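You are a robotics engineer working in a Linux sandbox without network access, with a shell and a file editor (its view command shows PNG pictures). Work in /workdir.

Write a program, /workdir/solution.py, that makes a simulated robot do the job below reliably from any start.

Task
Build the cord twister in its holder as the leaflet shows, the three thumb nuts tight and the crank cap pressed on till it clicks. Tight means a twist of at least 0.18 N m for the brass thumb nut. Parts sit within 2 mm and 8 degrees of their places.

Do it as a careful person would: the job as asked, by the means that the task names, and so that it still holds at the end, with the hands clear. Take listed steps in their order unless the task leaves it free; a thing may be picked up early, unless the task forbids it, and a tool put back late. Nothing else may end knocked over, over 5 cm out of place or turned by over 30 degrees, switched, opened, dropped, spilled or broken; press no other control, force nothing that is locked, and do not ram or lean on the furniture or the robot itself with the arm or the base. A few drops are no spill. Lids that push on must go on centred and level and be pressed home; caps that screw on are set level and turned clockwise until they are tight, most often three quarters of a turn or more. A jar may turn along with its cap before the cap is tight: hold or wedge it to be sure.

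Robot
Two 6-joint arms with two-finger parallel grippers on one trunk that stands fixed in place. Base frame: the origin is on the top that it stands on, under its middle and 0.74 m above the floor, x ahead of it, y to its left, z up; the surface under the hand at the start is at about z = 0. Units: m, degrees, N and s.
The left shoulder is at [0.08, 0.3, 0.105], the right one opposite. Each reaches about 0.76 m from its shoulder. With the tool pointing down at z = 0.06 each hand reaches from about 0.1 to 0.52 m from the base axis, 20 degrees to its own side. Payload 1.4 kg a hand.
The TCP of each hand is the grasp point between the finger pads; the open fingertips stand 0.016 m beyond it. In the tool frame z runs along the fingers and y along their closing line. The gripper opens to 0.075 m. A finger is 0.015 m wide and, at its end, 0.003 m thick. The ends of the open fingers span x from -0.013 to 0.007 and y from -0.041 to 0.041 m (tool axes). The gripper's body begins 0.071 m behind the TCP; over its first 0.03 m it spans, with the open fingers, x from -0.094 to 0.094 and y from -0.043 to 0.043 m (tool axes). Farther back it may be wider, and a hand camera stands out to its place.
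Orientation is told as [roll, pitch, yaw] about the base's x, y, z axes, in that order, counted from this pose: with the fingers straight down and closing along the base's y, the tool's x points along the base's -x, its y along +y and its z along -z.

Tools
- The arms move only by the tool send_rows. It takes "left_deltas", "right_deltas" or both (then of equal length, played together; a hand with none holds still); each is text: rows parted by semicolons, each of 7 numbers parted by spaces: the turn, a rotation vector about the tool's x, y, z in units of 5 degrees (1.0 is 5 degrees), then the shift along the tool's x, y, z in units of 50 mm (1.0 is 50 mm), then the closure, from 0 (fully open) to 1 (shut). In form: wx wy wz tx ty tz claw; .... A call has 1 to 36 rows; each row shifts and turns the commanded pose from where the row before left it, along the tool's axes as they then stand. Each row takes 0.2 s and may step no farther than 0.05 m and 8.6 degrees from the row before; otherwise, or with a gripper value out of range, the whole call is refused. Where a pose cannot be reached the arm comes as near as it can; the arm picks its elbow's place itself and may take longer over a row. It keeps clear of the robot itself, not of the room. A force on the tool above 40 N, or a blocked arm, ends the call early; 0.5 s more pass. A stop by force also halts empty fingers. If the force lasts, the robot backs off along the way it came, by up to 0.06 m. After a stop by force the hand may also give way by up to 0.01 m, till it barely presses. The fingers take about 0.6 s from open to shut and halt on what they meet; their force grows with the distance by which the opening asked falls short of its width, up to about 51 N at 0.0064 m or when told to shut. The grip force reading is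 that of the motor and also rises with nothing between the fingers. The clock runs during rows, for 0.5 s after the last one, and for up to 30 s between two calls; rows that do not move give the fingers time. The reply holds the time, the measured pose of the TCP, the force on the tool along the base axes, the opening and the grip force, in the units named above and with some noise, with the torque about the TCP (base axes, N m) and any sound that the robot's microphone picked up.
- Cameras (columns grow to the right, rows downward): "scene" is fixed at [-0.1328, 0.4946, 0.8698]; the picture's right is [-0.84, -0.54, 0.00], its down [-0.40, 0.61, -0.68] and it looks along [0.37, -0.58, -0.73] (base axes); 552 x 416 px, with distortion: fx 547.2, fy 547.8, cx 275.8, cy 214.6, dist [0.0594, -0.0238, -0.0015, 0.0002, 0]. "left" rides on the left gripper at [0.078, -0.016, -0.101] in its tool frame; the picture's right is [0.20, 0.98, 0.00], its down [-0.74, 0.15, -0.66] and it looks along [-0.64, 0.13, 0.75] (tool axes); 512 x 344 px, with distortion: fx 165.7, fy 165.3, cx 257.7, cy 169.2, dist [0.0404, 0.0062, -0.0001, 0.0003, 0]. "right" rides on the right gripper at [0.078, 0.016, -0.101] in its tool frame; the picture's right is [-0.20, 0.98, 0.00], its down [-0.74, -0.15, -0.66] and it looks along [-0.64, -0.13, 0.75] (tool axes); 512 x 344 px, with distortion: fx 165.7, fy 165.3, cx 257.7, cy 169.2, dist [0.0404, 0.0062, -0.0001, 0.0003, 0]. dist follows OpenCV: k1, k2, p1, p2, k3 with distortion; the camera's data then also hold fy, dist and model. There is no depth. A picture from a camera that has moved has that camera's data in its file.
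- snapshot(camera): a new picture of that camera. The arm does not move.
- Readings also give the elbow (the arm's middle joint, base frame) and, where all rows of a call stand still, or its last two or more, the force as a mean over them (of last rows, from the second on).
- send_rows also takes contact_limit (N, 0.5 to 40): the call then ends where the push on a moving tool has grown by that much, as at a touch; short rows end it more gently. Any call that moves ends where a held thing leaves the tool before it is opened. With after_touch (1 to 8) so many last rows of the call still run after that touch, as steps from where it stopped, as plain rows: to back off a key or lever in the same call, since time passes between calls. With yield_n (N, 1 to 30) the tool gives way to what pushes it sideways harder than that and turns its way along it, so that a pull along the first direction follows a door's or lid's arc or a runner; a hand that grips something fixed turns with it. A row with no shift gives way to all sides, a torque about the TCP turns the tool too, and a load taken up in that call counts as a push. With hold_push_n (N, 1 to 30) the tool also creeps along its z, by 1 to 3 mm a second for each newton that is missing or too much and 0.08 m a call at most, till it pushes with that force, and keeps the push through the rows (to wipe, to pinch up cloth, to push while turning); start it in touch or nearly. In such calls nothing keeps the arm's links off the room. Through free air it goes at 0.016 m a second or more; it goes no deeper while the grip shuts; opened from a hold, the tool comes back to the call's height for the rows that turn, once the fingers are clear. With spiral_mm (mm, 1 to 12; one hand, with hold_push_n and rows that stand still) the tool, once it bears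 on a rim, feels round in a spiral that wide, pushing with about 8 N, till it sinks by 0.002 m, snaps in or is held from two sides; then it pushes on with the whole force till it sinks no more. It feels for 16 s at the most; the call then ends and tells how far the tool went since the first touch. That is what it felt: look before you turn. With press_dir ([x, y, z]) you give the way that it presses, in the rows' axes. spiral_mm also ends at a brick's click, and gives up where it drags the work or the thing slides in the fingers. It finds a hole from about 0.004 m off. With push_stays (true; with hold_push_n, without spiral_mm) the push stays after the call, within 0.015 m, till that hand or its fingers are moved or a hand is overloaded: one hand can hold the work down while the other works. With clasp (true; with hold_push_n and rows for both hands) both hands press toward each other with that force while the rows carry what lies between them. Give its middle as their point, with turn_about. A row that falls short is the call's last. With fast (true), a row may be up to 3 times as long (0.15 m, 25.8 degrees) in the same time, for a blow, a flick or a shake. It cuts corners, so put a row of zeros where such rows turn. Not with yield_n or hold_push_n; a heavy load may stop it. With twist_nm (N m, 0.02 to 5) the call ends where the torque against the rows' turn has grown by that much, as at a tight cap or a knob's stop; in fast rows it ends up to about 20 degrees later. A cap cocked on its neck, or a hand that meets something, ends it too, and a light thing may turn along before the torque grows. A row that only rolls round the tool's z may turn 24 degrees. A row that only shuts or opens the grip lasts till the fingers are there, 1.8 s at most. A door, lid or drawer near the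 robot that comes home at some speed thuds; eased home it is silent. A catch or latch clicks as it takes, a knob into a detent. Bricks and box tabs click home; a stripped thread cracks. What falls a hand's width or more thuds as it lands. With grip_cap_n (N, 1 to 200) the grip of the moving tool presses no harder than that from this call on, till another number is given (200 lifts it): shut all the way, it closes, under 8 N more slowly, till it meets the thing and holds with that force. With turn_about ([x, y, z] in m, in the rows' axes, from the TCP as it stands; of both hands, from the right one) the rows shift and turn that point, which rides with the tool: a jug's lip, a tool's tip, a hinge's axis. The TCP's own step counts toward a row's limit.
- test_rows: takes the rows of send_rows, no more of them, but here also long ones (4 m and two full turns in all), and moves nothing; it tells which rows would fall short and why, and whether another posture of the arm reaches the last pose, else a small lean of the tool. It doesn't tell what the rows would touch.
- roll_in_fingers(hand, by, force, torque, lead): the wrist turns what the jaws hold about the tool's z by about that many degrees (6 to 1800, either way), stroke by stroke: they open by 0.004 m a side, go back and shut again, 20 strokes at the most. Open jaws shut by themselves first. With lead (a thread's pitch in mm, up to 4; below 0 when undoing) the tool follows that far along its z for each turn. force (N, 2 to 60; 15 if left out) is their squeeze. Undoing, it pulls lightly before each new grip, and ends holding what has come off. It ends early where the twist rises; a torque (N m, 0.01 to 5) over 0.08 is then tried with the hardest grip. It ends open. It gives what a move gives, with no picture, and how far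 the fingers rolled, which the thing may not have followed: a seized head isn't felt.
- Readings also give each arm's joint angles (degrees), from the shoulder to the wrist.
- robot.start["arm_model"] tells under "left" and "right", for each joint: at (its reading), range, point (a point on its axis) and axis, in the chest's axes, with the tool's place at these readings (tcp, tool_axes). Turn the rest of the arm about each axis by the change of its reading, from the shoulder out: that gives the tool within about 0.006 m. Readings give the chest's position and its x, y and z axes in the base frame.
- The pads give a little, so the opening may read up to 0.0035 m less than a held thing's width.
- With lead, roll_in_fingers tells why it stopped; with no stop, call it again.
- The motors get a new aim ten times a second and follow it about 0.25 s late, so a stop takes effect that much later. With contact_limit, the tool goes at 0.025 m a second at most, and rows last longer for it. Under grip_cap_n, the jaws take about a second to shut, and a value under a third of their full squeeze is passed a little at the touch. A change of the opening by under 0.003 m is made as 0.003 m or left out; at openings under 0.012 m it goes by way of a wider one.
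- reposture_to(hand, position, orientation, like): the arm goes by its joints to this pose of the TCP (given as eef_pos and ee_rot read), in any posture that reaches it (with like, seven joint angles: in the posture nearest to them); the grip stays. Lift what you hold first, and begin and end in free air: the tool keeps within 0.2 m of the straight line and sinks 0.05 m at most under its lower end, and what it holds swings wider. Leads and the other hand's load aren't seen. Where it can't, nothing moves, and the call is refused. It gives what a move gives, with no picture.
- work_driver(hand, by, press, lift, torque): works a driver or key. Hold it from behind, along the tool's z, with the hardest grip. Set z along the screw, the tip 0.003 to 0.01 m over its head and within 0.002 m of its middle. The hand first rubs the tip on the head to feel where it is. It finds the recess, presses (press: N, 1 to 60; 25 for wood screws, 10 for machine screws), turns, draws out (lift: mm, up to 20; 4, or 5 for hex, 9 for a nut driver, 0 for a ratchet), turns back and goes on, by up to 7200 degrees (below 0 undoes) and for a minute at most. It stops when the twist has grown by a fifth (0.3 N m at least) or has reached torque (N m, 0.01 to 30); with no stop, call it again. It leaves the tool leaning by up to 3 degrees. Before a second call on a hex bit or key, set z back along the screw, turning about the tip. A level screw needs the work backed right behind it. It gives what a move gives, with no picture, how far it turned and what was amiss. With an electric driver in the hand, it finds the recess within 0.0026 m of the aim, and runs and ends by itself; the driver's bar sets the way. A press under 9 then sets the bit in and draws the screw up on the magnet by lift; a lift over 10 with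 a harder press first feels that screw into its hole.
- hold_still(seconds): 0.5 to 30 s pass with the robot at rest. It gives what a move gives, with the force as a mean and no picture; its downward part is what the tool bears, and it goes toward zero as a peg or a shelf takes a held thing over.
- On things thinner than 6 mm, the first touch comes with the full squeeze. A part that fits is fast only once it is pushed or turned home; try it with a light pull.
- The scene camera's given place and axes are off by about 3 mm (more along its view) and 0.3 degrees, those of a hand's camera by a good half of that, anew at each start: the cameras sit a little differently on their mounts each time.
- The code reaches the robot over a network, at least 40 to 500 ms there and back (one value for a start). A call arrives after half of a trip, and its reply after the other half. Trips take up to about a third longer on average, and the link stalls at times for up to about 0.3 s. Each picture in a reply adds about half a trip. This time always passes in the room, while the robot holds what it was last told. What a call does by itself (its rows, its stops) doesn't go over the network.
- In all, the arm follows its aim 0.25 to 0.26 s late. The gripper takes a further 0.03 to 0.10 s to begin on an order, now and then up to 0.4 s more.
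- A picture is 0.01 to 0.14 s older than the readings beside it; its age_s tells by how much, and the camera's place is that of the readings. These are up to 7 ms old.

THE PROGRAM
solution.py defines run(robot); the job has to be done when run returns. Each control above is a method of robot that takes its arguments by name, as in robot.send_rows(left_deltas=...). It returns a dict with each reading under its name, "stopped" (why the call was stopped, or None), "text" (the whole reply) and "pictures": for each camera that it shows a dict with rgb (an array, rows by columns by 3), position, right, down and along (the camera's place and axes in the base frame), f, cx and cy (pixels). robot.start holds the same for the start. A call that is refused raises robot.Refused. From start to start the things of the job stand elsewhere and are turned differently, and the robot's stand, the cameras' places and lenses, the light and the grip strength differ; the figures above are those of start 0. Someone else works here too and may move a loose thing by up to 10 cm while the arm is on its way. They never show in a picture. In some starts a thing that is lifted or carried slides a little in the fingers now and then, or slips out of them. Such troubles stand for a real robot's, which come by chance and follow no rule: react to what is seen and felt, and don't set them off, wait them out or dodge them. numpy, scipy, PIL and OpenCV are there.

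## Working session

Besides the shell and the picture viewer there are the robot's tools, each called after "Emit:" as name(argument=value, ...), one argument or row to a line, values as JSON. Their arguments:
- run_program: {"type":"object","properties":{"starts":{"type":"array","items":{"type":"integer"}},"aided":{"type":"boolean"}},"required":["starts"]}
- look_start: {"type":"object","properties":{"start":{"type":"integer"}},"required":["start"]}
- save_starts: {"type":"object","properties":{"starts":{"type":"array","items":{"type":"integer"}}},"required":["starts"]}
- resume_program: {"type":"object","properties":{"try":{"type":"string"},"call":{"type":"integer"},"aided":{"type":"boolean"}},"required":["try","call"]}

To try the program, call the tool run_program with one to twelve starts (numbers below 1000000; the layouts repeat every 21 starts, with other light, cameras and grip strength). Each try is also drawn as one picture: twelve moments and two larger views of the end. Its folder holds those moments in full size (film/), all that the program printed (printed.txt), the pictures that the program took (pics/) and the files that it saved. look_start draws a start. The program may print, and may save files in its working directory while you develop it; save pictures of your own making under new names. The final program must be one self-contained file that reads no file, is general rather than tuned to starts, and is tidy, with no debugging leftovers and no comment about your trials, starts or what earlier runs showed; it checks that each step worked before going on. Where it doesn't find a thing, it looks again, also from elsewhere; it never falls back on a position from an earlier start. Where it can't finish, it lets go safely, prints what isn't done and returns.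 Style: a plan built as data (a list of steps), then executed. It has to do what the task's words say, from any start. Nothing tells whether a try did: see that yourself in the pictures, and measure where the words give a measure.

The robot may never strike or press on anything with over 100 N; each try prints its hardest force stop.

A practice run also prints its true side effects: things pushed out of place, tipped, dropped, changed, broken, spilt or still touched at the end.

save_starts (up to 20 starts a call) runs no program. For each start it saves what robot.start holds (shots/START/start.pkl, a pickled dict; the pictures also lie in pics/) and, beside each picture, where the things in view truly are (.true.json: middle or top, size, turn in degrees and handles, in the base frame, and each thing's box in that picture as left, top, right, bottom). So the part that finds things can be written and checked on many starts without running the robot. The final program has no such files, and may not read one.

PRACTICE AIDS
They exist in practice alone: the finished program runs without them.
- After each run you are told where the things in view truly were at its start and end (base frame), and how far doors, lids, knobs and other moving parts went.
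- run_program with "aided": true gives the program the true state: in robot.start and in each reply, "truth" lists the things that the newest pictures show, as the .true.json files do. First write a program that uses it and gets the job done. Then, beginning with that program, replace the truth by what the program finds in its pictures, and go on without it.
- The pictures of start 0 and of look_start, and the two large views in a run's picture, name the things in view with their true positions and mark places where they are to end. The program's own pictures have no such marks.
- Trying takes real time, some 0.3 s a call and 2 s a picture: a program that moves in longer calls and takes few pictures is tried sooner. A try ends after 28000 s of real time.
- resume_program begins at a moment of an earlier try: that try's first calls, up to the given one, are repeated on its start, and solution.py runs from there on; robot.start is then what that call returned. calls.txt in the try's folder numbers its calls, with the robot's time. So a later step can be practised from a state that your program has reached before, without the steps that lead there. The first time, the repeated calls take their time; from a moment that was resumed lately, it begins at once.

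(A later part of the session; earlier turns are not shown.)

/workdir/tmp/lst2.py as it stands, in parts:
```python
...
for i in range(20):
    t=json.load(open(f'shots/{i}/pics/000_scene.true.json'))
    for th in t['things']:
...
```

View /workdir/tmp/m8.png

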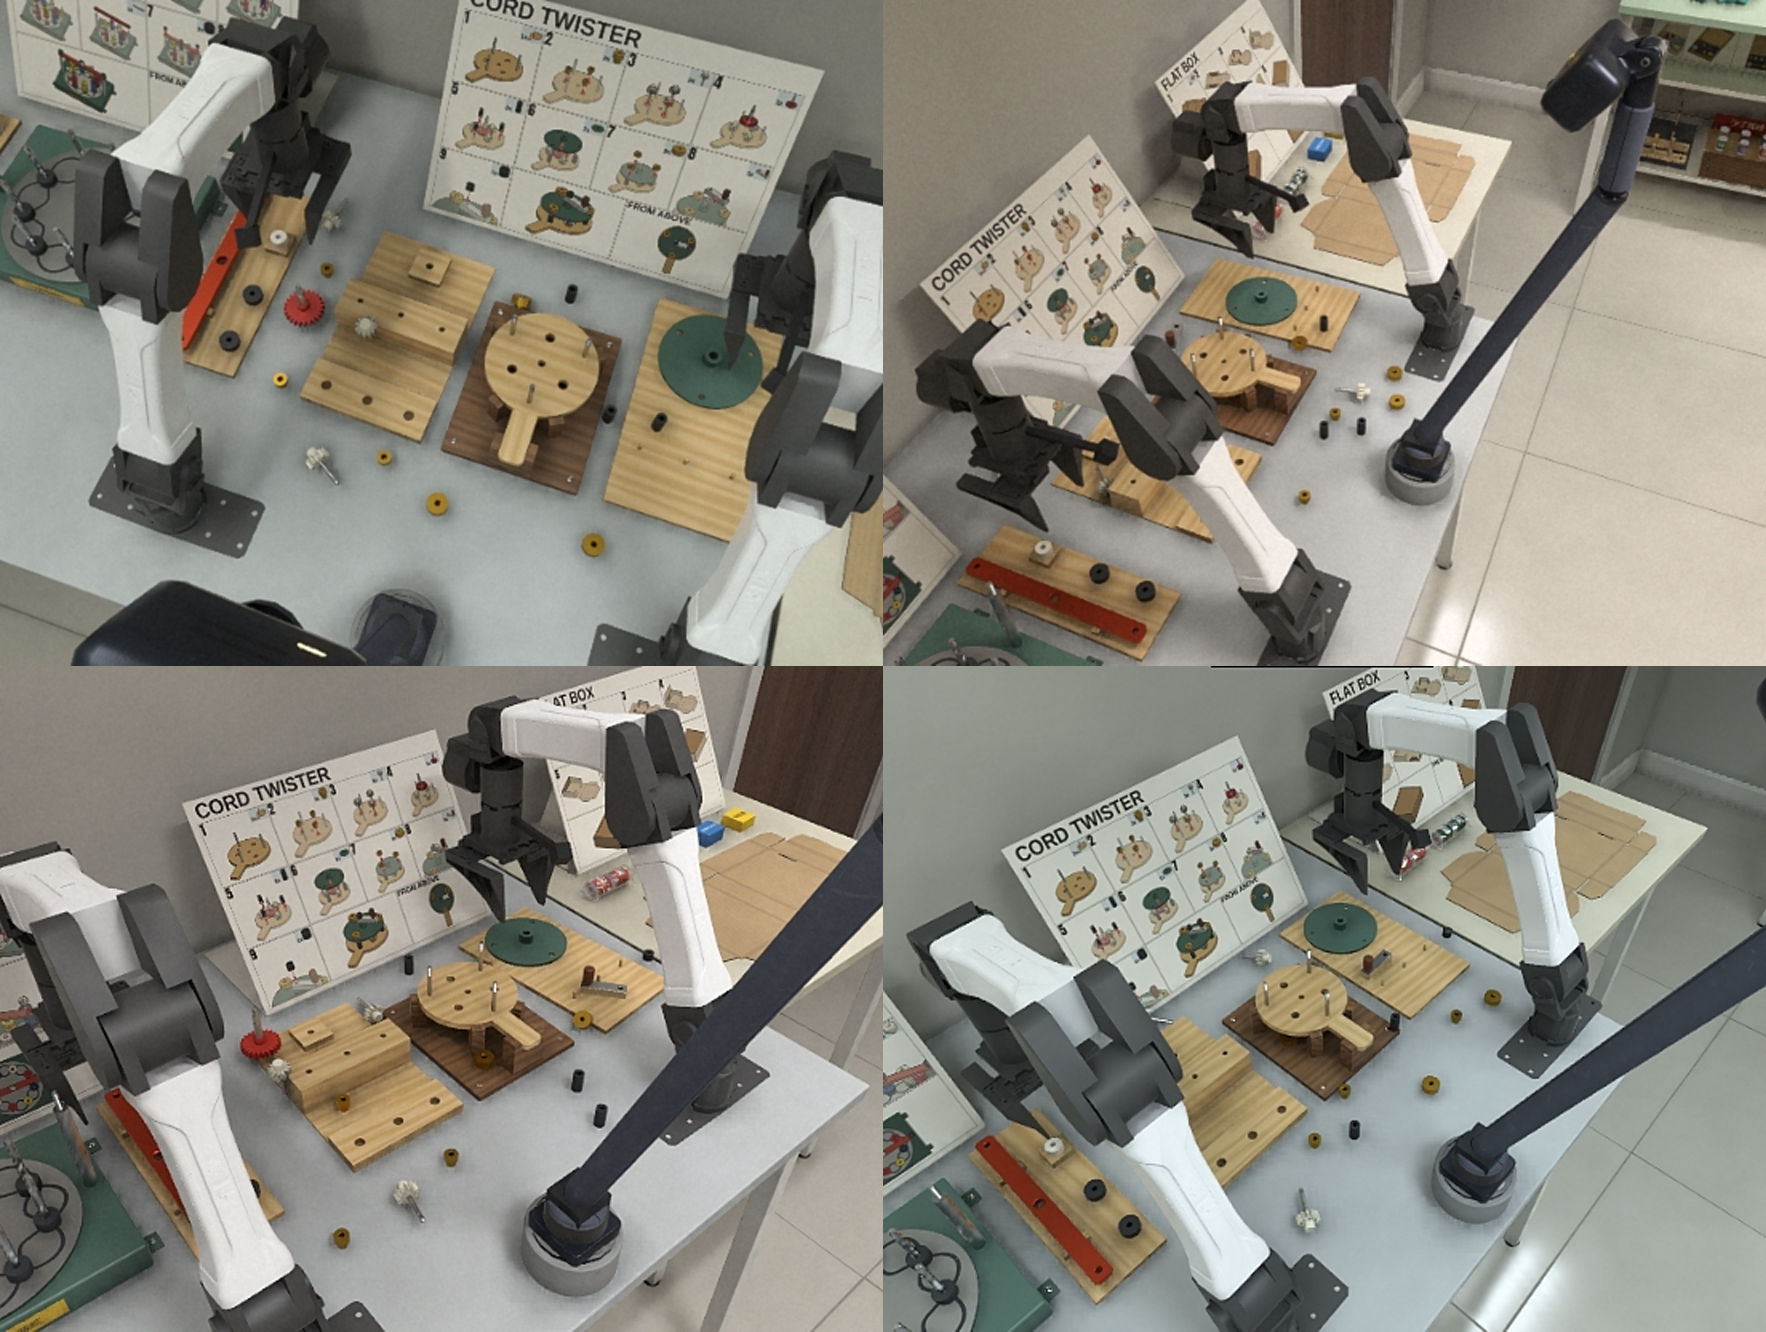

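Emit:
look_start(
  start=20,
)

```text
t: 0.0
left_eef_pos: [0.3931, 0.2964, 0.1105]
left_ee_rot: [-0.3, 2.3, 0.0]
left_ft_force: [0.1, 0.2, -0.1]
left_ft_torque: [-0.01, 0.03, 0.02]
left_opening: 0.075
left_finger_force: 0.0
left_joint angles: [0.4, 25.7, 0.0, 76.7, 79.9, 89.7, 0.4]
left_elbow: [0.194, 0.2991, 0.3431]
right_eef_pos: [0.3978, -0.2967, 0.1175]
right_ee_rot: [0.2, 2.1, 0.0]
right_ft_force: [0.9, 0.3, -1.4]
right_ft_torque: [0.0, -0.02, -0.01]
right_opening: 0.075
right_finger_force: 0.1
right_joint angles: [0.4, 26.7, 0.0, 73.6, 81.8, 89.8, 0.4]
right_elbow: [0.1988, -0.2991, 0.3411]
chest position: [-0.0001, 0.0003, 0.105]
chest axes: [[1.0, 0.0, 0.0], [0.0, 1.0, 0.0], [0.0, 0.0, 1.0]]
pictures: runs/002_start20/pics/000_scene.png, runs/002_start20/pics/000_right.png, runs/002_start20/pics/000_left.png
```

```bash
cd /workdir && cat > solution.py <<'E'
import numpy as np, time, pickle, os
from scipy.spatial.transform import Rotation as Rot
R0=np.diag([-1.,1,-1])
def rot(rpy): return Rot.from_euler('xyz',rpy,degrees=True).as_matrix()@R0
def rows(p,R,p1,R1,claw,step=0.03,ang=6):
    rv=Rot.from_matrix(R.T@R1).as_rotvec()
    n=int(max(1,np.ceil(np.linalg.norm(p1-p)/step),np.ceil(np.degrees(np.linalg.norm(rv))/ang)))
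    out=[];Rc=R
    for i in range(n):
        t=Rc.T@(p1-p)/n
        out.append(' '.join('%.5f'%v for v in [*(np.degrees(rv)/n/5),*(t/0.05),claw]))
        Rc=Rc@Rot.from_rotvec(rv/n).as_matrix()
    return ';'.join(out)
def run(robot):
    print(os.getcwd(), __file__ if '__file__' in globals() else None)
    print([a for a in dir(robot) if not a.startswith('_')])
    s=robot.start
    print(s.keys()); print(s.get('truth'))
    p=np.array([0.4,-0.3,0.125]);R=rot([0,0,0])
    p=np.array(s['right_eef_pos']);R=rot(s['right_ee_rot'])
    for tgt,rpy in [([0.38,-0.25,0.2],[0,0,0]),([0.42,-0.1,0.2],[0,-20,0]),([0.52,-0.2,0.2],[0,-20,0]),([0.52,-0.1,0.2],[0,-20,0]),([0.52,0.0,0.2],[0,-20,0]),([0.52,0.08,0.2],[0,-20,0]),([0.48,0.05,0.12],[0,-20,0]),([0.48,-0.05,0.12],[0,-20,0]),([0.48,-0.15,0.12],[0,-20,0]),([0.35,-0.08,0.16],[0,0,0])]:
        t0=time.time()
        r=robot.send_rows(right_deltas=rows(p,R,np.array(tgt),rot(rpy),0))
        p=np.array(tgt);R=rot(rpy)
        print(time.time()-t0,tgt,rpy,r.keys(),list(r['pictures']));print(r['text'])
        r=robot.snapshot(camera='right')
        print(time.time()-t0,list(r['pictures']))
    print(r['text']);print(r.get('truth'))
    print(robot.snapshot(camera='scene').get('truth'))
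E
```

```text
(no output)
```

Emit:
run_program(
  starts=[2],
  aided=true,
)

```text
start 2: the program ran to its end; ended at 15 s after 21 calls; force stops 0; side effects: none; picture: runs/003_start2/film.png
truly, at the start (base frame, m): brass bush middle [0.32, 0.146, 0.012], turned -113.0 degrees; pinion spindle middle [0.448, 0.11, 0.018], turned 29.0 degrees; spacer middle [0.476, -0.025, 0.014], turned -23.0 degrees; brass bush middle [0.199, 0.054, 0.008], turned -68.0 degrees; pinion spindle middle [0.152, 0.237, 0.014], turned -67.0 degrees; spacer middle [0.313, -0.284, 0.022], turned 8.0 degrees; brass bush middle [0.099, 0.155, 0.008], turned 28.0 degrees; pinion spindle middle [0.187, 0.14, 0.01], turned -103.0 degrees; spacer middle [0.176, -0.072, 0.014], turned -165.0 degrees; drive gear middle [0.506, 0.25, 0.04], turned -95.0 degrees; gear cover middle [0.443, -0.25, 0.018], turned -90.0 degrees; twister crank middle [0.504, -0.114, 0.02], turned 99.0 degrees; brass thumb nut middle [0.121, -0.048, 0.007], turned -10.0 degrees; brass thumb nut middle [0.172, -0.198, 0.007], turned -43.0 degrees; brass thumb nut middle [0.307, -0.161, 0.009], turned 93.0 degrees; crank cap middle [0.329, -0.235, 0.015], turned 168.0 degrees
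truly, at the end (base frame, m): brass bush middle [0.32, 0.146, 0.012], turned -113.0 degrees; pinion spindle middle [0.448, 0.11, 0.018], turned 29.0 degrees; spacer middle [0.476, -0.025, 0.014], turned -23.0 degrees; brass bush middle [0.199, 0.054, 0.008], turned -68.0 degrees; pinion spindle middle [0.152, 0.237, 0.014], turned -67.0 degrees; spacer middle [0.313, -0.284, 0.022], turned 8.0 degrees; brass bush middle [0.099, 0.155, 0.008], turned 28.0 degrees; pinion spindle middle [0.187, 0.14, 0.01], turned -103.0 degrees; spacer middle [0.176, -0.072, 0.014], turned -165.0 degrees; drive gear middle [0.506, 0.25, 0.04], turned -95.0 degrees; gear cover middle [0.443, -0.25, 0.018], turned -90.0 degrees; twister crank middle [0.504, -0.114, 0.02], turned 99.0 degrees; brass thumb nut middle [0.121, -0.048, 0.007], turned -10.0 degrees; brass thumb nut middle [0.172, -0.198, 0.007], turned -43.0 degrees; brass thumb nut middle [0.307, -0.161, 0.009], turned 93.0 degrees; crank cap middle [0.329, -0.235, 0.015], turned 168.0 degrees
26, 0.014], 'yaw': 93.0, 'tilt': 15, 'foot_top_z': [-0.002, 0.019]}, {'name': 'crank cap', 'centre': [0.329, -0.235, 0.015], 'size': [0.016, 0.016, 0.014], 'yaw': 168.0, 'tilt': 0, 'foot_top_z': [0.008, 0.022]}]
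[{'name': 'brass bush', 'centre': [0.32, 0.146, 0.012], 'size': [0.017, 0.017, 0.016], 'yaw': -113.0, 'tilt': 0, 'foot_top_z': [0.004, 0.021]}, {'name': 'pinion spindle', 'centre': [0.448, 0.11, 0.018], 'size': [0.028, 0.028, 0.055], 'yaw': 29.0, 'tilt': 90, 'foot_top_z': [0.004, 0.032]}, {'name': 'spacer', 'centre': [0.476, -0.025, 0.014], 'size': [0.014, 0.014, 0.028], 'yaw': -23.0, 'tilt': 0, 'foot_top_z': [0.0, 0.028]}, {'name': 'brass bush', 'centre': [0.199, 0.054, 0.008], 'size': [0.017, 0.017, 0.016], 'yaw': -68.0, 'tilt': 0, 'foot_top_z': [0.0, 0.017]}, {'name': 'pinion spindle', 'centre': [0.152, 0.237, 0.014], 'size': [0.028, 0.028, 0.055], 'yaw': -67.0, 'tilt': 90, 'foot_top_z': [0.0, 0.028]}, {'name': 'spacer', 'centre': [0.313, -0.284, 0.022], 'size': [0.014, 0.014, 0.028], 'yaw': 8.0, 'tilt': 0, 'foot_top_z': [0.008, 0.036]}, {'name': 'brass bush', 'centre': [0.099, 0.155, 0.008], 'size': [0.017, 0.017, 0.016], 'yaw': 28.0, 'tilt': 0, 'foot_top_z': [0.0, 0.017]}, {'name': 'pinion spindle', 'centre': [0.187, 0.14, 0.01], 'size': [0.028, 0.028, 0.055], 'yaw': -103.0, 'tilt': 73, 'foot_top_z': [-0.011, 0.032]}, {'name': 'spacer', 'centre': [0.176, -0.072, 0.014], 'size': [0.014, 0.014, 0.028], 'yaw': -165.0, 'tilt': 0, 'foot_top_z': [0.0, 0.028]}, {'name': 'drive gear', 'centre': [0.506, 0.25, 0.04], 'size': [0.052, 0.052, 0.08], 'yaw': -95.0, 'tilt': 0, 'foot_top_z': [0.0, 0.08]}, {'name': 'gear cover', 'centre': [0.443, -0.25, 0.018], 'size': [0.128, 0.128, 0.019], 'yaw': -90.0, 'tilt': 0, 'foot_top_z': [0.008, 0.027]}, {'name': 'twister crank', 'centre': [0.504, -0.114, 0.02], 'size': [0.065, 0.018, 0.04], 'yaw': 99.0, 'tilt': 0, 'foot_top_z': [0.0, 0.04]}, {'name': 'brass thumb nut', 'centre': [0.121, -0.048, 0.007], 'size': [0.026, 0.026, 0.014], 'yaw':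 -10.0, 'tilt': 0, 'foot_top_z': [0.0, 0.014]}, {'name': 'brass thumb nut', 'centre': [0.172, -0.198, 0.007], 'size': [0.026, 0.026, 0.014], 'yaw': -43.0, 'tilt': 0, 'foot_top_z': [0.0, 0.014]}, {'name': 'brass thumb nut', 'centre': [0.307, -0.161, 0.009], 'size': [0.026, 0.026, 0.014], 'yaw': 93.0, 'tilt': 15, 'foot_top_z': [-0.002, 0.019]}, {'name': 'crank cap', 'centre': [0.329, -0.235, 0.015], 'size': [0.016, 0.016, 0.014], 'yaw': 168.0, 'tilt': 0, 'foot_top_z': [0.008, 0.022]}]
```

```bash
cd /workdir/runs/003_start2 && ls . pics film; cat calls.txt | cut -c1-200; cut -c1-420 printed.txt | head -50
```

```text
.:
calls.txt
film
film.png
pics
printed.txt
solution.py

film:
00_0s.png
01_0s.png
02_6s.png
03_6s.png
04_6s.png
05_11s.png
06_11s.png
07_15s.png
08_15s.png
09_15s.png
10_15s.png
11_15s.png

pics:
000_left.json
000_left.png
000_right.json
000_right.png
000_scene.json
000_scene.png
002_right.json
002_right.png
004_right.json
004_right.png
006_right.json
006_right.png
009_right.json
009_right.png
011_right.json
011_right.png
013_right.json
013_right.png
015_right.json
015_right.png
017_right.json
017_right.png
020_right.json
020_right.png
022_right.json
022_right.png
023_scene.json
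023_scene.png
1 1.0 s send_rows
2 1.1 s snapshot
3 2.9 s send_rows
4 3.0 s snapshot
5 4.7 s send_rows
6 4.8 s snapshot
7 6.1 s send_rows
8 6.2 s snapshot
9 7.0 s send_rows
10 7.1 s snapshot
11 8.0 s send_rows
12 8.1 s snapshot
13 9.5 s send_rows
14 9.6 s snapshot
15 11.0 s send_rows
16 11.1 s snapshot
17 12.6 s send_rows
18 12.7 s snapshot
19 14.6 s send_rows
20 14.6 s snapshot
21 14.8 s snapshot
/workdir/runs/003_start2 solution.py
['Refused', 'start']
dict_keys(['stopped', 'text', 't', 'left_eef_pos', 'left_ee_rot', 'left_ft_force', 'left_ft_torque', 'left_opening', 'left_finger_force', 'left_joint angles', 'left_elbow', 'right_eef_pos', 'right_ee_rot', 'right_ft_force', 'right_ft_torque', 'right_opening', 'right_finger_force', 'right_joint angles', 'right_elbow', 'chest position', 'chest axes', 'truth', 'pictures', 'arm_model'])
[{'name': 'brass bush', 'centre': [0.32, 0.146, 0.012], 'size': [0.017, 0.017, 0.016], 'yaw': -113.0, 'tilt': 0, 'foot_top_z': [0.004, 0.021]}, {'name': 'pinion spindle', 'centre': [0.448, 0.11, 0.018], 'size': [0.028, 0.028, 0.055], 'yaw': 29.0, 'tilt': 90, 'foot_top_z': [0.004, 0.032]}, {'name': 'spacer', 'centre': [0.476, -0.025, 0.014], 'size': [0.014, 0.014, 0.028], 'yaw': -23.0, 'tilt': 0, 'foot_top_z': [0.0, 0
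1.4782180786132812 [0.38, -0.25, 0.2] [0, 0, 0] dict_keys(['stopped', 'text', 't', 'left_eef_pos', 'left_ee_rot', 'left_ft_force', 'left_ft_torque', 'left_opening', 'left_finger_force', 'left_joint angles', 'left_elbow', 'right_eef_pos', 'right_ee_rot', 'right_ft_force', 'right_ft_torque', 'right_opening', 'right_finger_force', 'right_joint angles', 'right_elbow', 'right hand out of reach, approached as far as the ar
t: 1.0
left_eef_pos: [0.397, 0.2967, 0.1065]
left_ee_rot: [-0.2, 1.4, 0.0]
left_ft_force: [1.2, 0.2, 0.3]
left_ft_torque: [-0.01, 0.05, 0.02]
left_opening: 0.075
left_finger_force: 0.1
left_joint angles: [0.4, 25.8, 0.0, 77.3, 78.3, 89.8, 0.5]
left_elbow: [0.1951, 0.299, 0.3431]
right_eef_pos: [0.3886, -0.2764, 0.1485]
right_ee_rot: [0.3, 1.3, 0.3]
right_ft_force: [-1.6, 0.4, -1.6]
right_ft_torque: [0.02, -0.04, -0.01]
right_opening: 0.075
right_finger_force: 0.1
right_joint angles: [3.5, 24.7, 0.0, 69.4, 87.3, 89.7, 3.2]
right_elbow: [0.19, -0.2921, 0.3451]
right hand out of reach, approached as far as the arm can: row 2 (row 2: joint 4 at its end (1 is at the shoulder); short by 0.008 m and 0.0 degrees)
right joints allow a turn about the tool's z of: [120.0, -120.0]
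chest position: [-0.0002, -0.0002, 0.1049]
chest axes: [[1.0, 0.0, 0.0], [0.0, 1.0, 0.0], [0.0, 0.0, 1.0]]
2.133165121078491 ['right']
2.5842843055725098 [0.42, -0.1, 0.2] [0, -20, 0] dict_keys(['stopped', 'text', 't', 'left_eef_pos', 'left_ee_rot', 'left_ft_force', 'left_ft_torque', 'left_opening', 'left_finger_force', 'left_joint angles', 'left_elbow', 'right_eef_pos', 'right_ee_rot', 'right_ft_force', 'right_ft_torque', 'right_opening', 'right_finger_force', 'right_joint angles', 'right_elbow', "right joints allow a turn about the tool's z of", '
t: 2.9
left_eef_pos: [0.397, 0.2967, 0.1065]
left_ee_rot: [-0.2, 1.4, 0.0]
left_ft_force: [0.9, 1.0, -0.6]
left_ft_torque: [-0.01, -0.03, 0.0]
left_opening: 0.075
left_finger_force: 0.1
left_joint angles: [0.4, 25.8, 0.0, 77.3, 78.3, 89.8, 0.5]
left_elbow: [0.1951, 0.299, 0.3431]
right_eef_pos: [0.4291, -0.1282, 0.1525]
right_ee_rot: [0.3, -18.6, 0.2]
right_ft_force: [-5.6, -3.6, -4.0]
right_ft_torque: [0.03, -0.03, 0.01]
right_opening: 0.075
right_finger_force: 0.0
right_joint angles: [25.5, 24.0, 0.0, 68.7, 70.3, 97.6, 24.1]
right_elbow: [0.1749, -0.2451, 0.3461]
right joints allow a turn about the tool's z of: [90.0, -150.0]
chest position: [-0.0002, -0.0002, 0.1049]
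chest axes: [[1.0, 0.0, 0.0], [0.0, 1.0, 0.0], [0.0, 0.0, 1.0]]
3.440453052520752 ['right']
2.958693742752075 [0.52, -0.2, 0.2] [0, -20, 0] dict_keys(['stopped', 'text', 't', 'left_eef_pos', 'left_ee_rot', 'left_ft_force', 'left_ft_torque', 'left_opening', 'left_finger_force', 'left_joint angles', 'left_elbow', 'right_eef_pos', 'right_ee_rot', 'right_ft_force', 'right_ft_torque', 'right_opening', 'right_finger_force', 'right_joint angles', 'right_elbow', "right joints allow a turn about the tool's z of", 'c
```

View /workdir/runs/003_start2/film.png

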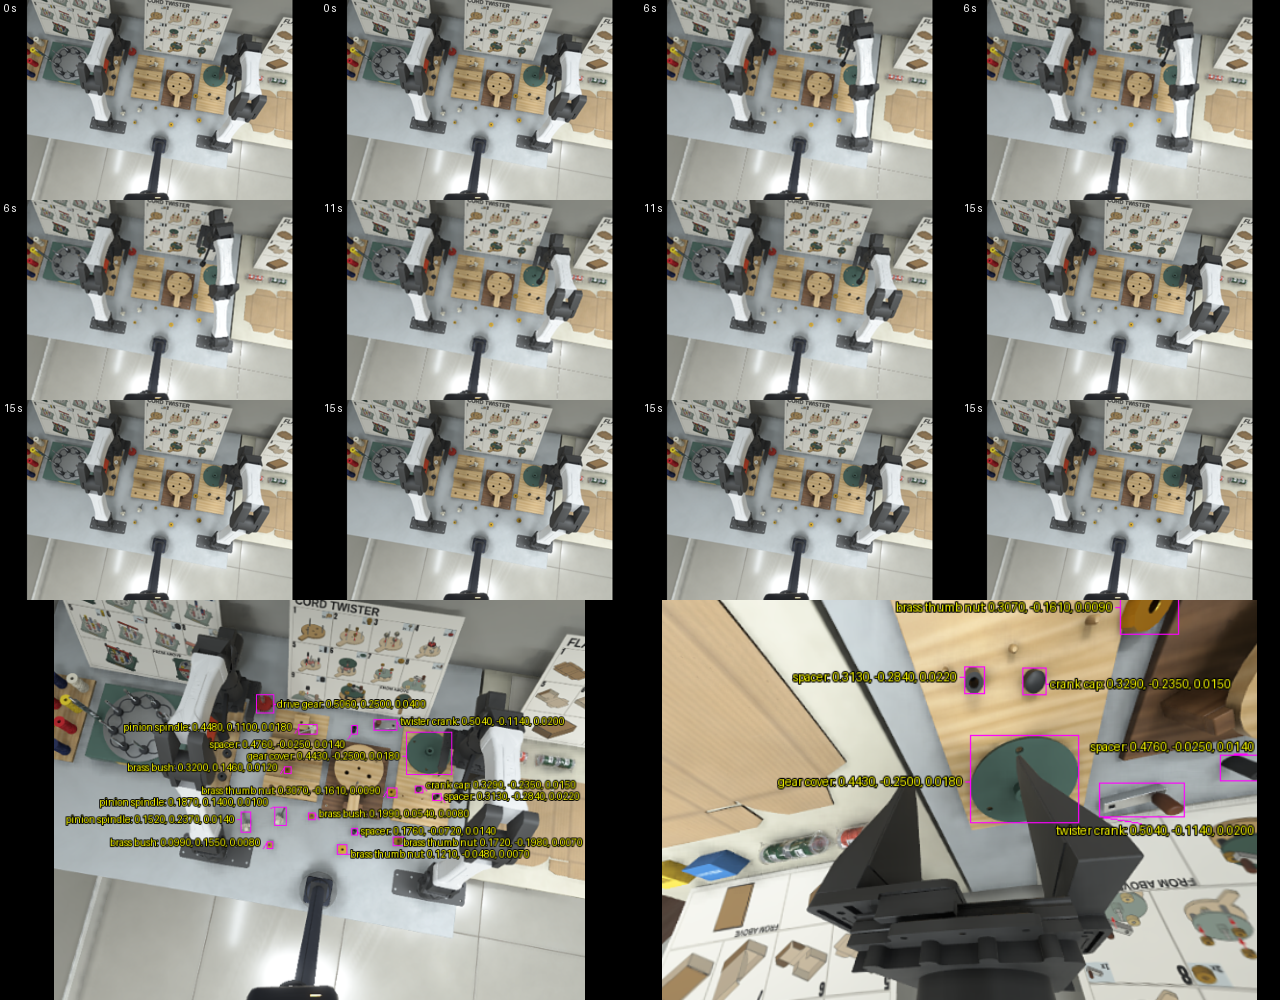

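```bash
cd /workdir/runs/003_start2 && grep -v "^left\|^chest\|truth\|^\[{" printed.txt | sed 's/dict_keys.*right_elbow.//' | cut -c1-330 | sed -n 20,130p | grep -v "torque\|opening\|finger_force\|elbow:"
```

```text
right_joint angles: [25.5, 24.0, 0.0, 68.7, 70.3, 97.6, 24.1]
right joints allow a turn about the tool's z of: [90.0, -150.0]
3.440453052520752 ['right']
t: 4.7
right_eef_pos: [0.5261, -0.2272, 0.1507]
right_ee_rot: [0.2, -19.4, 0.1]
right_ft_force: [6.4, 0.9, 2.4]
right_joint angles: [9.1, 42.9, 0.0, 39.1, 78.8, 92.8, 8.5]
right joints allow a turn about the tool's z of: [110.0, -130.0]
3.5848488807678223 ['right']
t: 6.1
right_eef_pos: [0.5344, -0.1582, 0.1473]
right_ee_rot: [1.1, -20.9, 0.0]
right_ft_force: [-4.9, -2.9, -2.6]
right_joint angles: [16.9, 53.9, 0.0, 19.6, 86.1, 94.8, 15.8]
right hand out of reach, approached as far as the arm can: row 3 (row 3: joint 4 at its end (1 is at the shoulder); short by 0.009 m and 0.0 degrees)
right joints allow a turn about the tool's z of: [100.0, -140.0]
2.76104736328125 ['right']
t: 7.0
right_eef_pos: [0.5309, -0.1509, 0.1447]
right_ee_rot: [0.9, -20.4, -0.1]
right_ft_force: [-1.4, -0.3, -1.3]
right_joint angles: [17.9, 53.8, 0.0, 20.4, 86.1, 95.2, 16.8]
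right hand out of reach, approached as far as the arm can: row 1 (row 1: joint 4 at its end (1 is at the shoulder); short by 0.017 m and 0.0 degrees)
right joints allow a turn about the tool's z of: [100.0, -140.0]
1.6419153213500977 ['right']
t: 8.0
right_eef_pos: [0.5337, -0.141, 0.1501]
right_ee_rot: [1.5, -22.1, -0.2]
right_ft_force: [-0.9, -0.3, -0.2]
right_joint angles: [18.9, 54.9, 0.0, 17.2, 86.5, 95.6, 17.7]
right hand out of reach, approached as far as the arm can: row 1 (row 1: joint 4 at its end (1 is at the shoulder); short by 0.018 m and 0.0 degrees)
right joints allow a turn about the tool's z of: [100.0, -140.0]
1.7061827182769775 ['right']
t: 9.5
right_eef_pos: [0.4843, -0.1733, 0.0628]
right_ee_rot: [0.0, -19.1, 0.1]
right_ft_force: [6.9, 2.3, 1.3]
right_joint angles: [17.1, 31.1, 0.0, 78.7, 51.9, 95.5, 16.1]
right joints allow a turn about the tool's z of: [100.0, -140.0]
2.543337345123291 ['right']
t: 11.0
right_eef_pos: [0.4861, -0.2728, 0.0608]
right_ee_rot: [0.1, -19.0, 0.0]
right_ft_force: [-0.5, -0.2, -0.2]
right_joint angles: [3.7, 27.3, 0.0, 85.0, 48.8, 91.1, 3.5]
right joints allow a turn about the tool's z of: [120.0, -120.0]
2.7060344219207764 ['right']
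t: 12.6
right_eef_pos: [0.4853, -0.3759, 0.0645]
right_ee_rot: [0.1, -19.8, 0.0]
right_ft_force: [-4.3, 2.2, -1.6]
right_joint angles: [-10.5, 27.7, 0.0, 83.5, 49.3, 86.4, -9.9]
right joints allow a turn about the tool's z of: [130.0, -110.0]
3.0862197875976562 ['right']
t: 14.6
right_eef_pos: [0.3555, -0.3043, 0.1036]
right_ee_rot: [0.7, 0.4, 0.1]
right_ft_force: [0.3, -1.3, -0.3]
right_joint angles: [-1.0, 15.3, 0.0, 92.1, 73.0, 89.3, -1.2]
right joints allow a turn about the tool's z of: [120.0, -120.0]
3.087970495223999 ['right']
taken
```

```bash
mkdir -p /workdir/dev && cd /workdir && cat > dev/kin.py <<'E'
import numpy as np
from scipy.spatial.transform import Rotation as Rot
R0=np.diag([-1.,1,-1])
def rot(rpy): return Rot.from_euler('xyz',rpy,degrees=True).as_matrix()@R0
def rpy(R): return Rot.from_matrix(R@R0).as_euler('xyz',degrees=True)
def expm(v):
    a=np.linalg.norm(v)
    if a<1e-12: return np.eye(3)
    x,y,z=v/a; K=np.array([[0,-z,y],[z,0,-x],[-y,x,0]])
    return np.eye(3)+np.sin(a)*K+(1-np.cos(a))*K@K
def logm(R): return Rot.from_matrix(R).as_rotvec()
IDX=[0,1,3,4,5,6]
class Kin:
    def __init__(s,start,side):
        m=start['arm_model'][side]; c=np.array(start['chest position'])
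        s.q0=np.radians(np.array(m['at'])[IDX]); s.lim=np.radians(np.array(m['range'])[IDX])
        s.pt=np.array(m['point'])[IDX]+c; ax=np.array(m['axis'])[IDX]; s.ax=ax/np.linalg.norm(ax,axis=1)[:,None]
        s.p=np.array(m['tcp'])+c; U,_,V=np.linalg.svd(np.array(m['tool_axes']).T); s.R=U@V
    def fk(s,q,full=False):
        R=np.eye(3);t=np.zeros(3);P=[];A=[]
        for i in range(6):
            P.append(R@s.pt[i]+t);A.append(R@s.ax[i])
            E=expm(s.ax[i]*(q[i]-s.q0[i]))
            t=t+R@(s.pt[i]-E@s.pt[i]);R=R@E
        p=R@s.p+t
        return (p,R@s.R,np.array(P),np.array(A)) if full else (p,R@s.R)
    def ik(s,p,R,q):
        q=np.array(q,float)
        for _ in range(60):
            pc,Rc,P,A=s.fk(q,True)
            e=np.r_[p-pc,0.2*logm(R@Rc.T)]
            if np.linalg.norm(e)<1e-5: return q
            J=np.vstack([np.cross(A,pc-P).T,0.2*A.T])
            d=np.linalg.solve(J.T@J+1e-5*np.eye(6),J.T@e)
            q+=d*min(1,0.3/np.abs(d).max())
        return None
def rows(poses,claw):
    out=[]
    for (p,R),(p1,R1) in zip(poses,poses[1:]):
        out.append(' '.join('%.6f'%v for v in [*(np.degrees(logm(R.T@R1))/5),*(R.T@(p1-p)/0.05),claw]))
    return ';'.join(out)
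def line(p,R,p1,R1,step=0.04,ang=8):
    rv=logm(R.T@R1)
    n=int(max(1,np.ceil(np.linalg.norm(p1-p)/step),np.ceil(np.degrees(np.linalg.norm(rv))/ang)))
    return [(p+(p1-p)*i/n,R@expm(rv*i/n)) for i in range(n+1)]
E
cat > tmp/t1.py <<'E'
import sys,pickle;sys.path.insert(0,'dev')
from kin import *
np.set_printoptions(precision=4,suppress=True)
for st in [0,2,7,16]:
  s=pickle.load(open(f'shots/{st}/start.pkl','rb'))
  for side in ['left','right']:
    k=Kin(s,side)
    p,R,P,A=k.fk(np.radians([0,0,90,90,90,0]),True)
    print(side,p,rpy(R),P.ravel())
s=pickle.load(open(f'shots/2/start.pkl','rb'));k=Kin(s,'right')
for q,p in [([18.9, 54.9, 17.2, 86.5, 95.6, 17.7],[0.5337, -0.141, 0.1501]),([17.1, 31.1, 78.7, 51.9, 95.5, 16.1],[0.4843, -0.1733, 0.0628]),([-1.0, 15.3, 92.1, 73.0, 89.3, -1.2],[0.3555, -0.3043, 0.1036])]:
    print(k.fk(np.radians(q))[0]-p)
for tgt,r in [([0.5,-0.2,0.22],[0,-40,0]),([0.5,0.05,0.22],[0,-40,0]),([0.5,0.05,0.12],[0,-30,0]),([0.35,-0.08,0.14],[0,0,35])]:
    print(np.degrees(k.ik(np.array(tgt),rot(r),k.q0)))
E
python3 tmp/t1.py
```

```text
left [0.2809 0.3001 0.1886] [0.0006 0.0004 0.0078] [0.0599 0.3001 0.064  0.0799 0.3001 0.1049 0.0799 0.3001 0.369  0.3249
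 0.3001 0.4289 0.3644 0.3001 0.3549 0.3249 0.3001 0.3197]
right [ 0.2809 -0.2999  0.1886] [-0.0045 -0.0059  0.003 ] [ 0.0599 -0.2999  0.064   0.0799 -0.2998  0.1049  0.0799 -0.2999  0.3689
  0.3249 -0.2999  0.4289  0.3643 -0.2999  0.355   0.3249 -0.3     0.3196]
left [0.2808 0.2998 0.1886] [-0.0027 -0.0015 -0.0047] [0.0598 0.2998 0.064  0.0798 0.2997 0.1049 0.0798 0.2997 0.3689 0.3248
 0.2998 0.4289 0.3643 0.2998 0.355  0.3248 0.2998 0.3197]
right [ 0.2808 -0.3002  0.1886] [-0.0029  0.0083  0.0005] [ 0.0598 -0.3002  0.064   0.0798 -0.3001  0.1049  0.0798 -0.3001  0.369
  0.3248 -0.3002  0.4289  0.3643 -0.3001  0.3549  0.3248 -0.3002  0.3196]
left [0.2811 0.3001 0.1887] [0.0014 0.004  0.0051] [0.0602 0.3001 0.0641 0.0802 0.3001 0.105  0.0802 0.3001 0.3691 0.3252
 0.3001 0.429  0.3647 0.3001 0.355  0.3252 0.3001 0.3198]
right [ 0.2812 -0.2999  0.1887] [ 0.0032 -0.0004 -0.0075] [ 0.0602 -0.2999  0.0641  0.0802 -0.2998  0.105   0.0802 -0.2998  0.3691
  0.3252 -0.2999  0.429   0.3646 -0.2999  0.355   0.3252 -0.2999  0.3197]
left [0.2812 0.3    0.1887] [-0.0004 -0.0028  0.0002] [0.0602 0.3    0.0641 0.0802 0.3    0.105  0.0802 0.3    0.3691 0.3252
 0.3    0.4291 0.3647 0.3    0.355  0.3252 0.3    0.3198]
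right [ 0.2812 -0.3     0.1887] [ 0.0019 -0.0131  0.0021] [ 0.0602 -0.3     0.0641  0.0802 -0.2999  0.105   0.0802 -0.3     0.369
  0.3251 -0.3     0.429   0.3647 -0.3     0.355   0.3252 -0.3     0.3197]
[-0.0003 -0.0001 -0.0005]
[-0.0003 -0.0003 -0.0002]
[ 0.      0.0001 -0.    ]
[15.2657 16.0213 70.5576 54.4232 99.743  11.8084]AttributeError: 'NoneType' object has no attribute 'degrees'

The above exception was the direct cause of the following exception:

Traceback (most recent call last):
  File "/workdir/tmp/t1.py", line 14, in <module>
    print(np.degrees(k.ik(np.array(tgt),rot(r),k.q0)))
          ~~~~~~~~~~^^^^^^^^^^^^^^^^^^^^^^^^^^^^^^^^^
TypeError: loop of ufunc does not support argument 0 of type NoneType which has no callable degrees method
```

```bash
cd /workdir && cat > dev/cam.py <<'E'
import numpy as np, cv2, json
class Cam:
    def __init__(s,d):
        s.p=np.array(d['position'],float); U,_,V=np.linalg.svd(np.array([d['right'],d['down'],d['along']]).T); s.R=U@V
        s.K=np.array([[d['f'],0,d['cx']],[0,d.get('fy',d['f']),d['cy']],[0,0,1.]]); s.d=np.array(d.get('dist',[0]*5),float); s.rgb=d.get('rgb')
    def proj(s,P):
        c=(np.asarray(P,float)-s.p)@s.R; x=c[...,0]/c[...,2]; y=c[...,1]/c[...,2]; r=x*x+y*y; k1,k2,p1,p2,k3=s.d
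        g=1+r*(k1+r*(k2+r*k3))
        return np.stack([s.K[0,0]*(x*g+2*p1*x*y+p2*(r+2*x*x))+s.K[0,2], s.K[1,1]*(y*g+p1*(r+2*y*y)+2*p2*x*y)+s.K[1,2]],-1)
    def ray(s,uv):
        uv=np.asarray(uv,float); n=cv2.undistortPointsIter(uv.reshape(-1,1,2),s.K,s.d,None,None,(3,30,1e-8)).reshape(uv.shape)
        return np.concatenate([n,np.ones(n.shape[:-1]+(1,))],-1)@s.R.T
    def onz(s,uv,z):
        r=s.ray(uv); return s.p+r*((z-s.p[2])/r[...,2:3])
    def ortho(s,x0,x1,y0,y1,z,res):
        xs=np.arange(x1,x0,-res);ys=np.arange(y1,y0,-res)
        P=np.stack([*np.meshgrid(xs,ys,indexing='ij'),np.full((len(xs),len(ys)),z)],-1)
        uv=s.proj(P).astype(np.float32)
        return cv2.remap(s.rgb,uv[...,0],uv[...,1],cv2.INTER_CUBIC)
def load(path):
    d=json.load(open(path+'.json')); d['rgb']=cv2.imread(path+'.png')[...,::-1].copy(); return Cam(d)
E
cat > tmp/t2.py <<'E'
import sys,pickle;sys.path.insert(0,'dev')
from cam import *
ims=[]
for i in range(21):
    c=load(f'shots/{i}/pics/000_scene') if i<20 else load('runs/002_start20/pics/000_scene')
    im=c.ortho(0.0,0.65,-0.6,0.4,0.0,0.002)[...,::-1].copy()
    for x in np.arange(0,0.65,0.1): cv2.line(im,(0,int((0.65-x)/0.002)),(8,int((0.65-x)/0.002)),(0,0,255))
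    for y in np.arange(-0.6,0.41,0.1): cv2.line(im,(int((0.4-y)/0.002),0),(int((0.4-y)/0.002),8),(0,0,255))
    cv2.putText(im,str(i),(10,30),0,0.8,(0,255,255),2);ims.append(im)
ims+=[ims[0]*0]*3
cv2.imwrite('tmp/o.png',np.vstack([np.hstack(ims[k:k+4]) for k in range(0,24,4)]))
E
python3 tmp/t2.py
```

```text
(no output)
```

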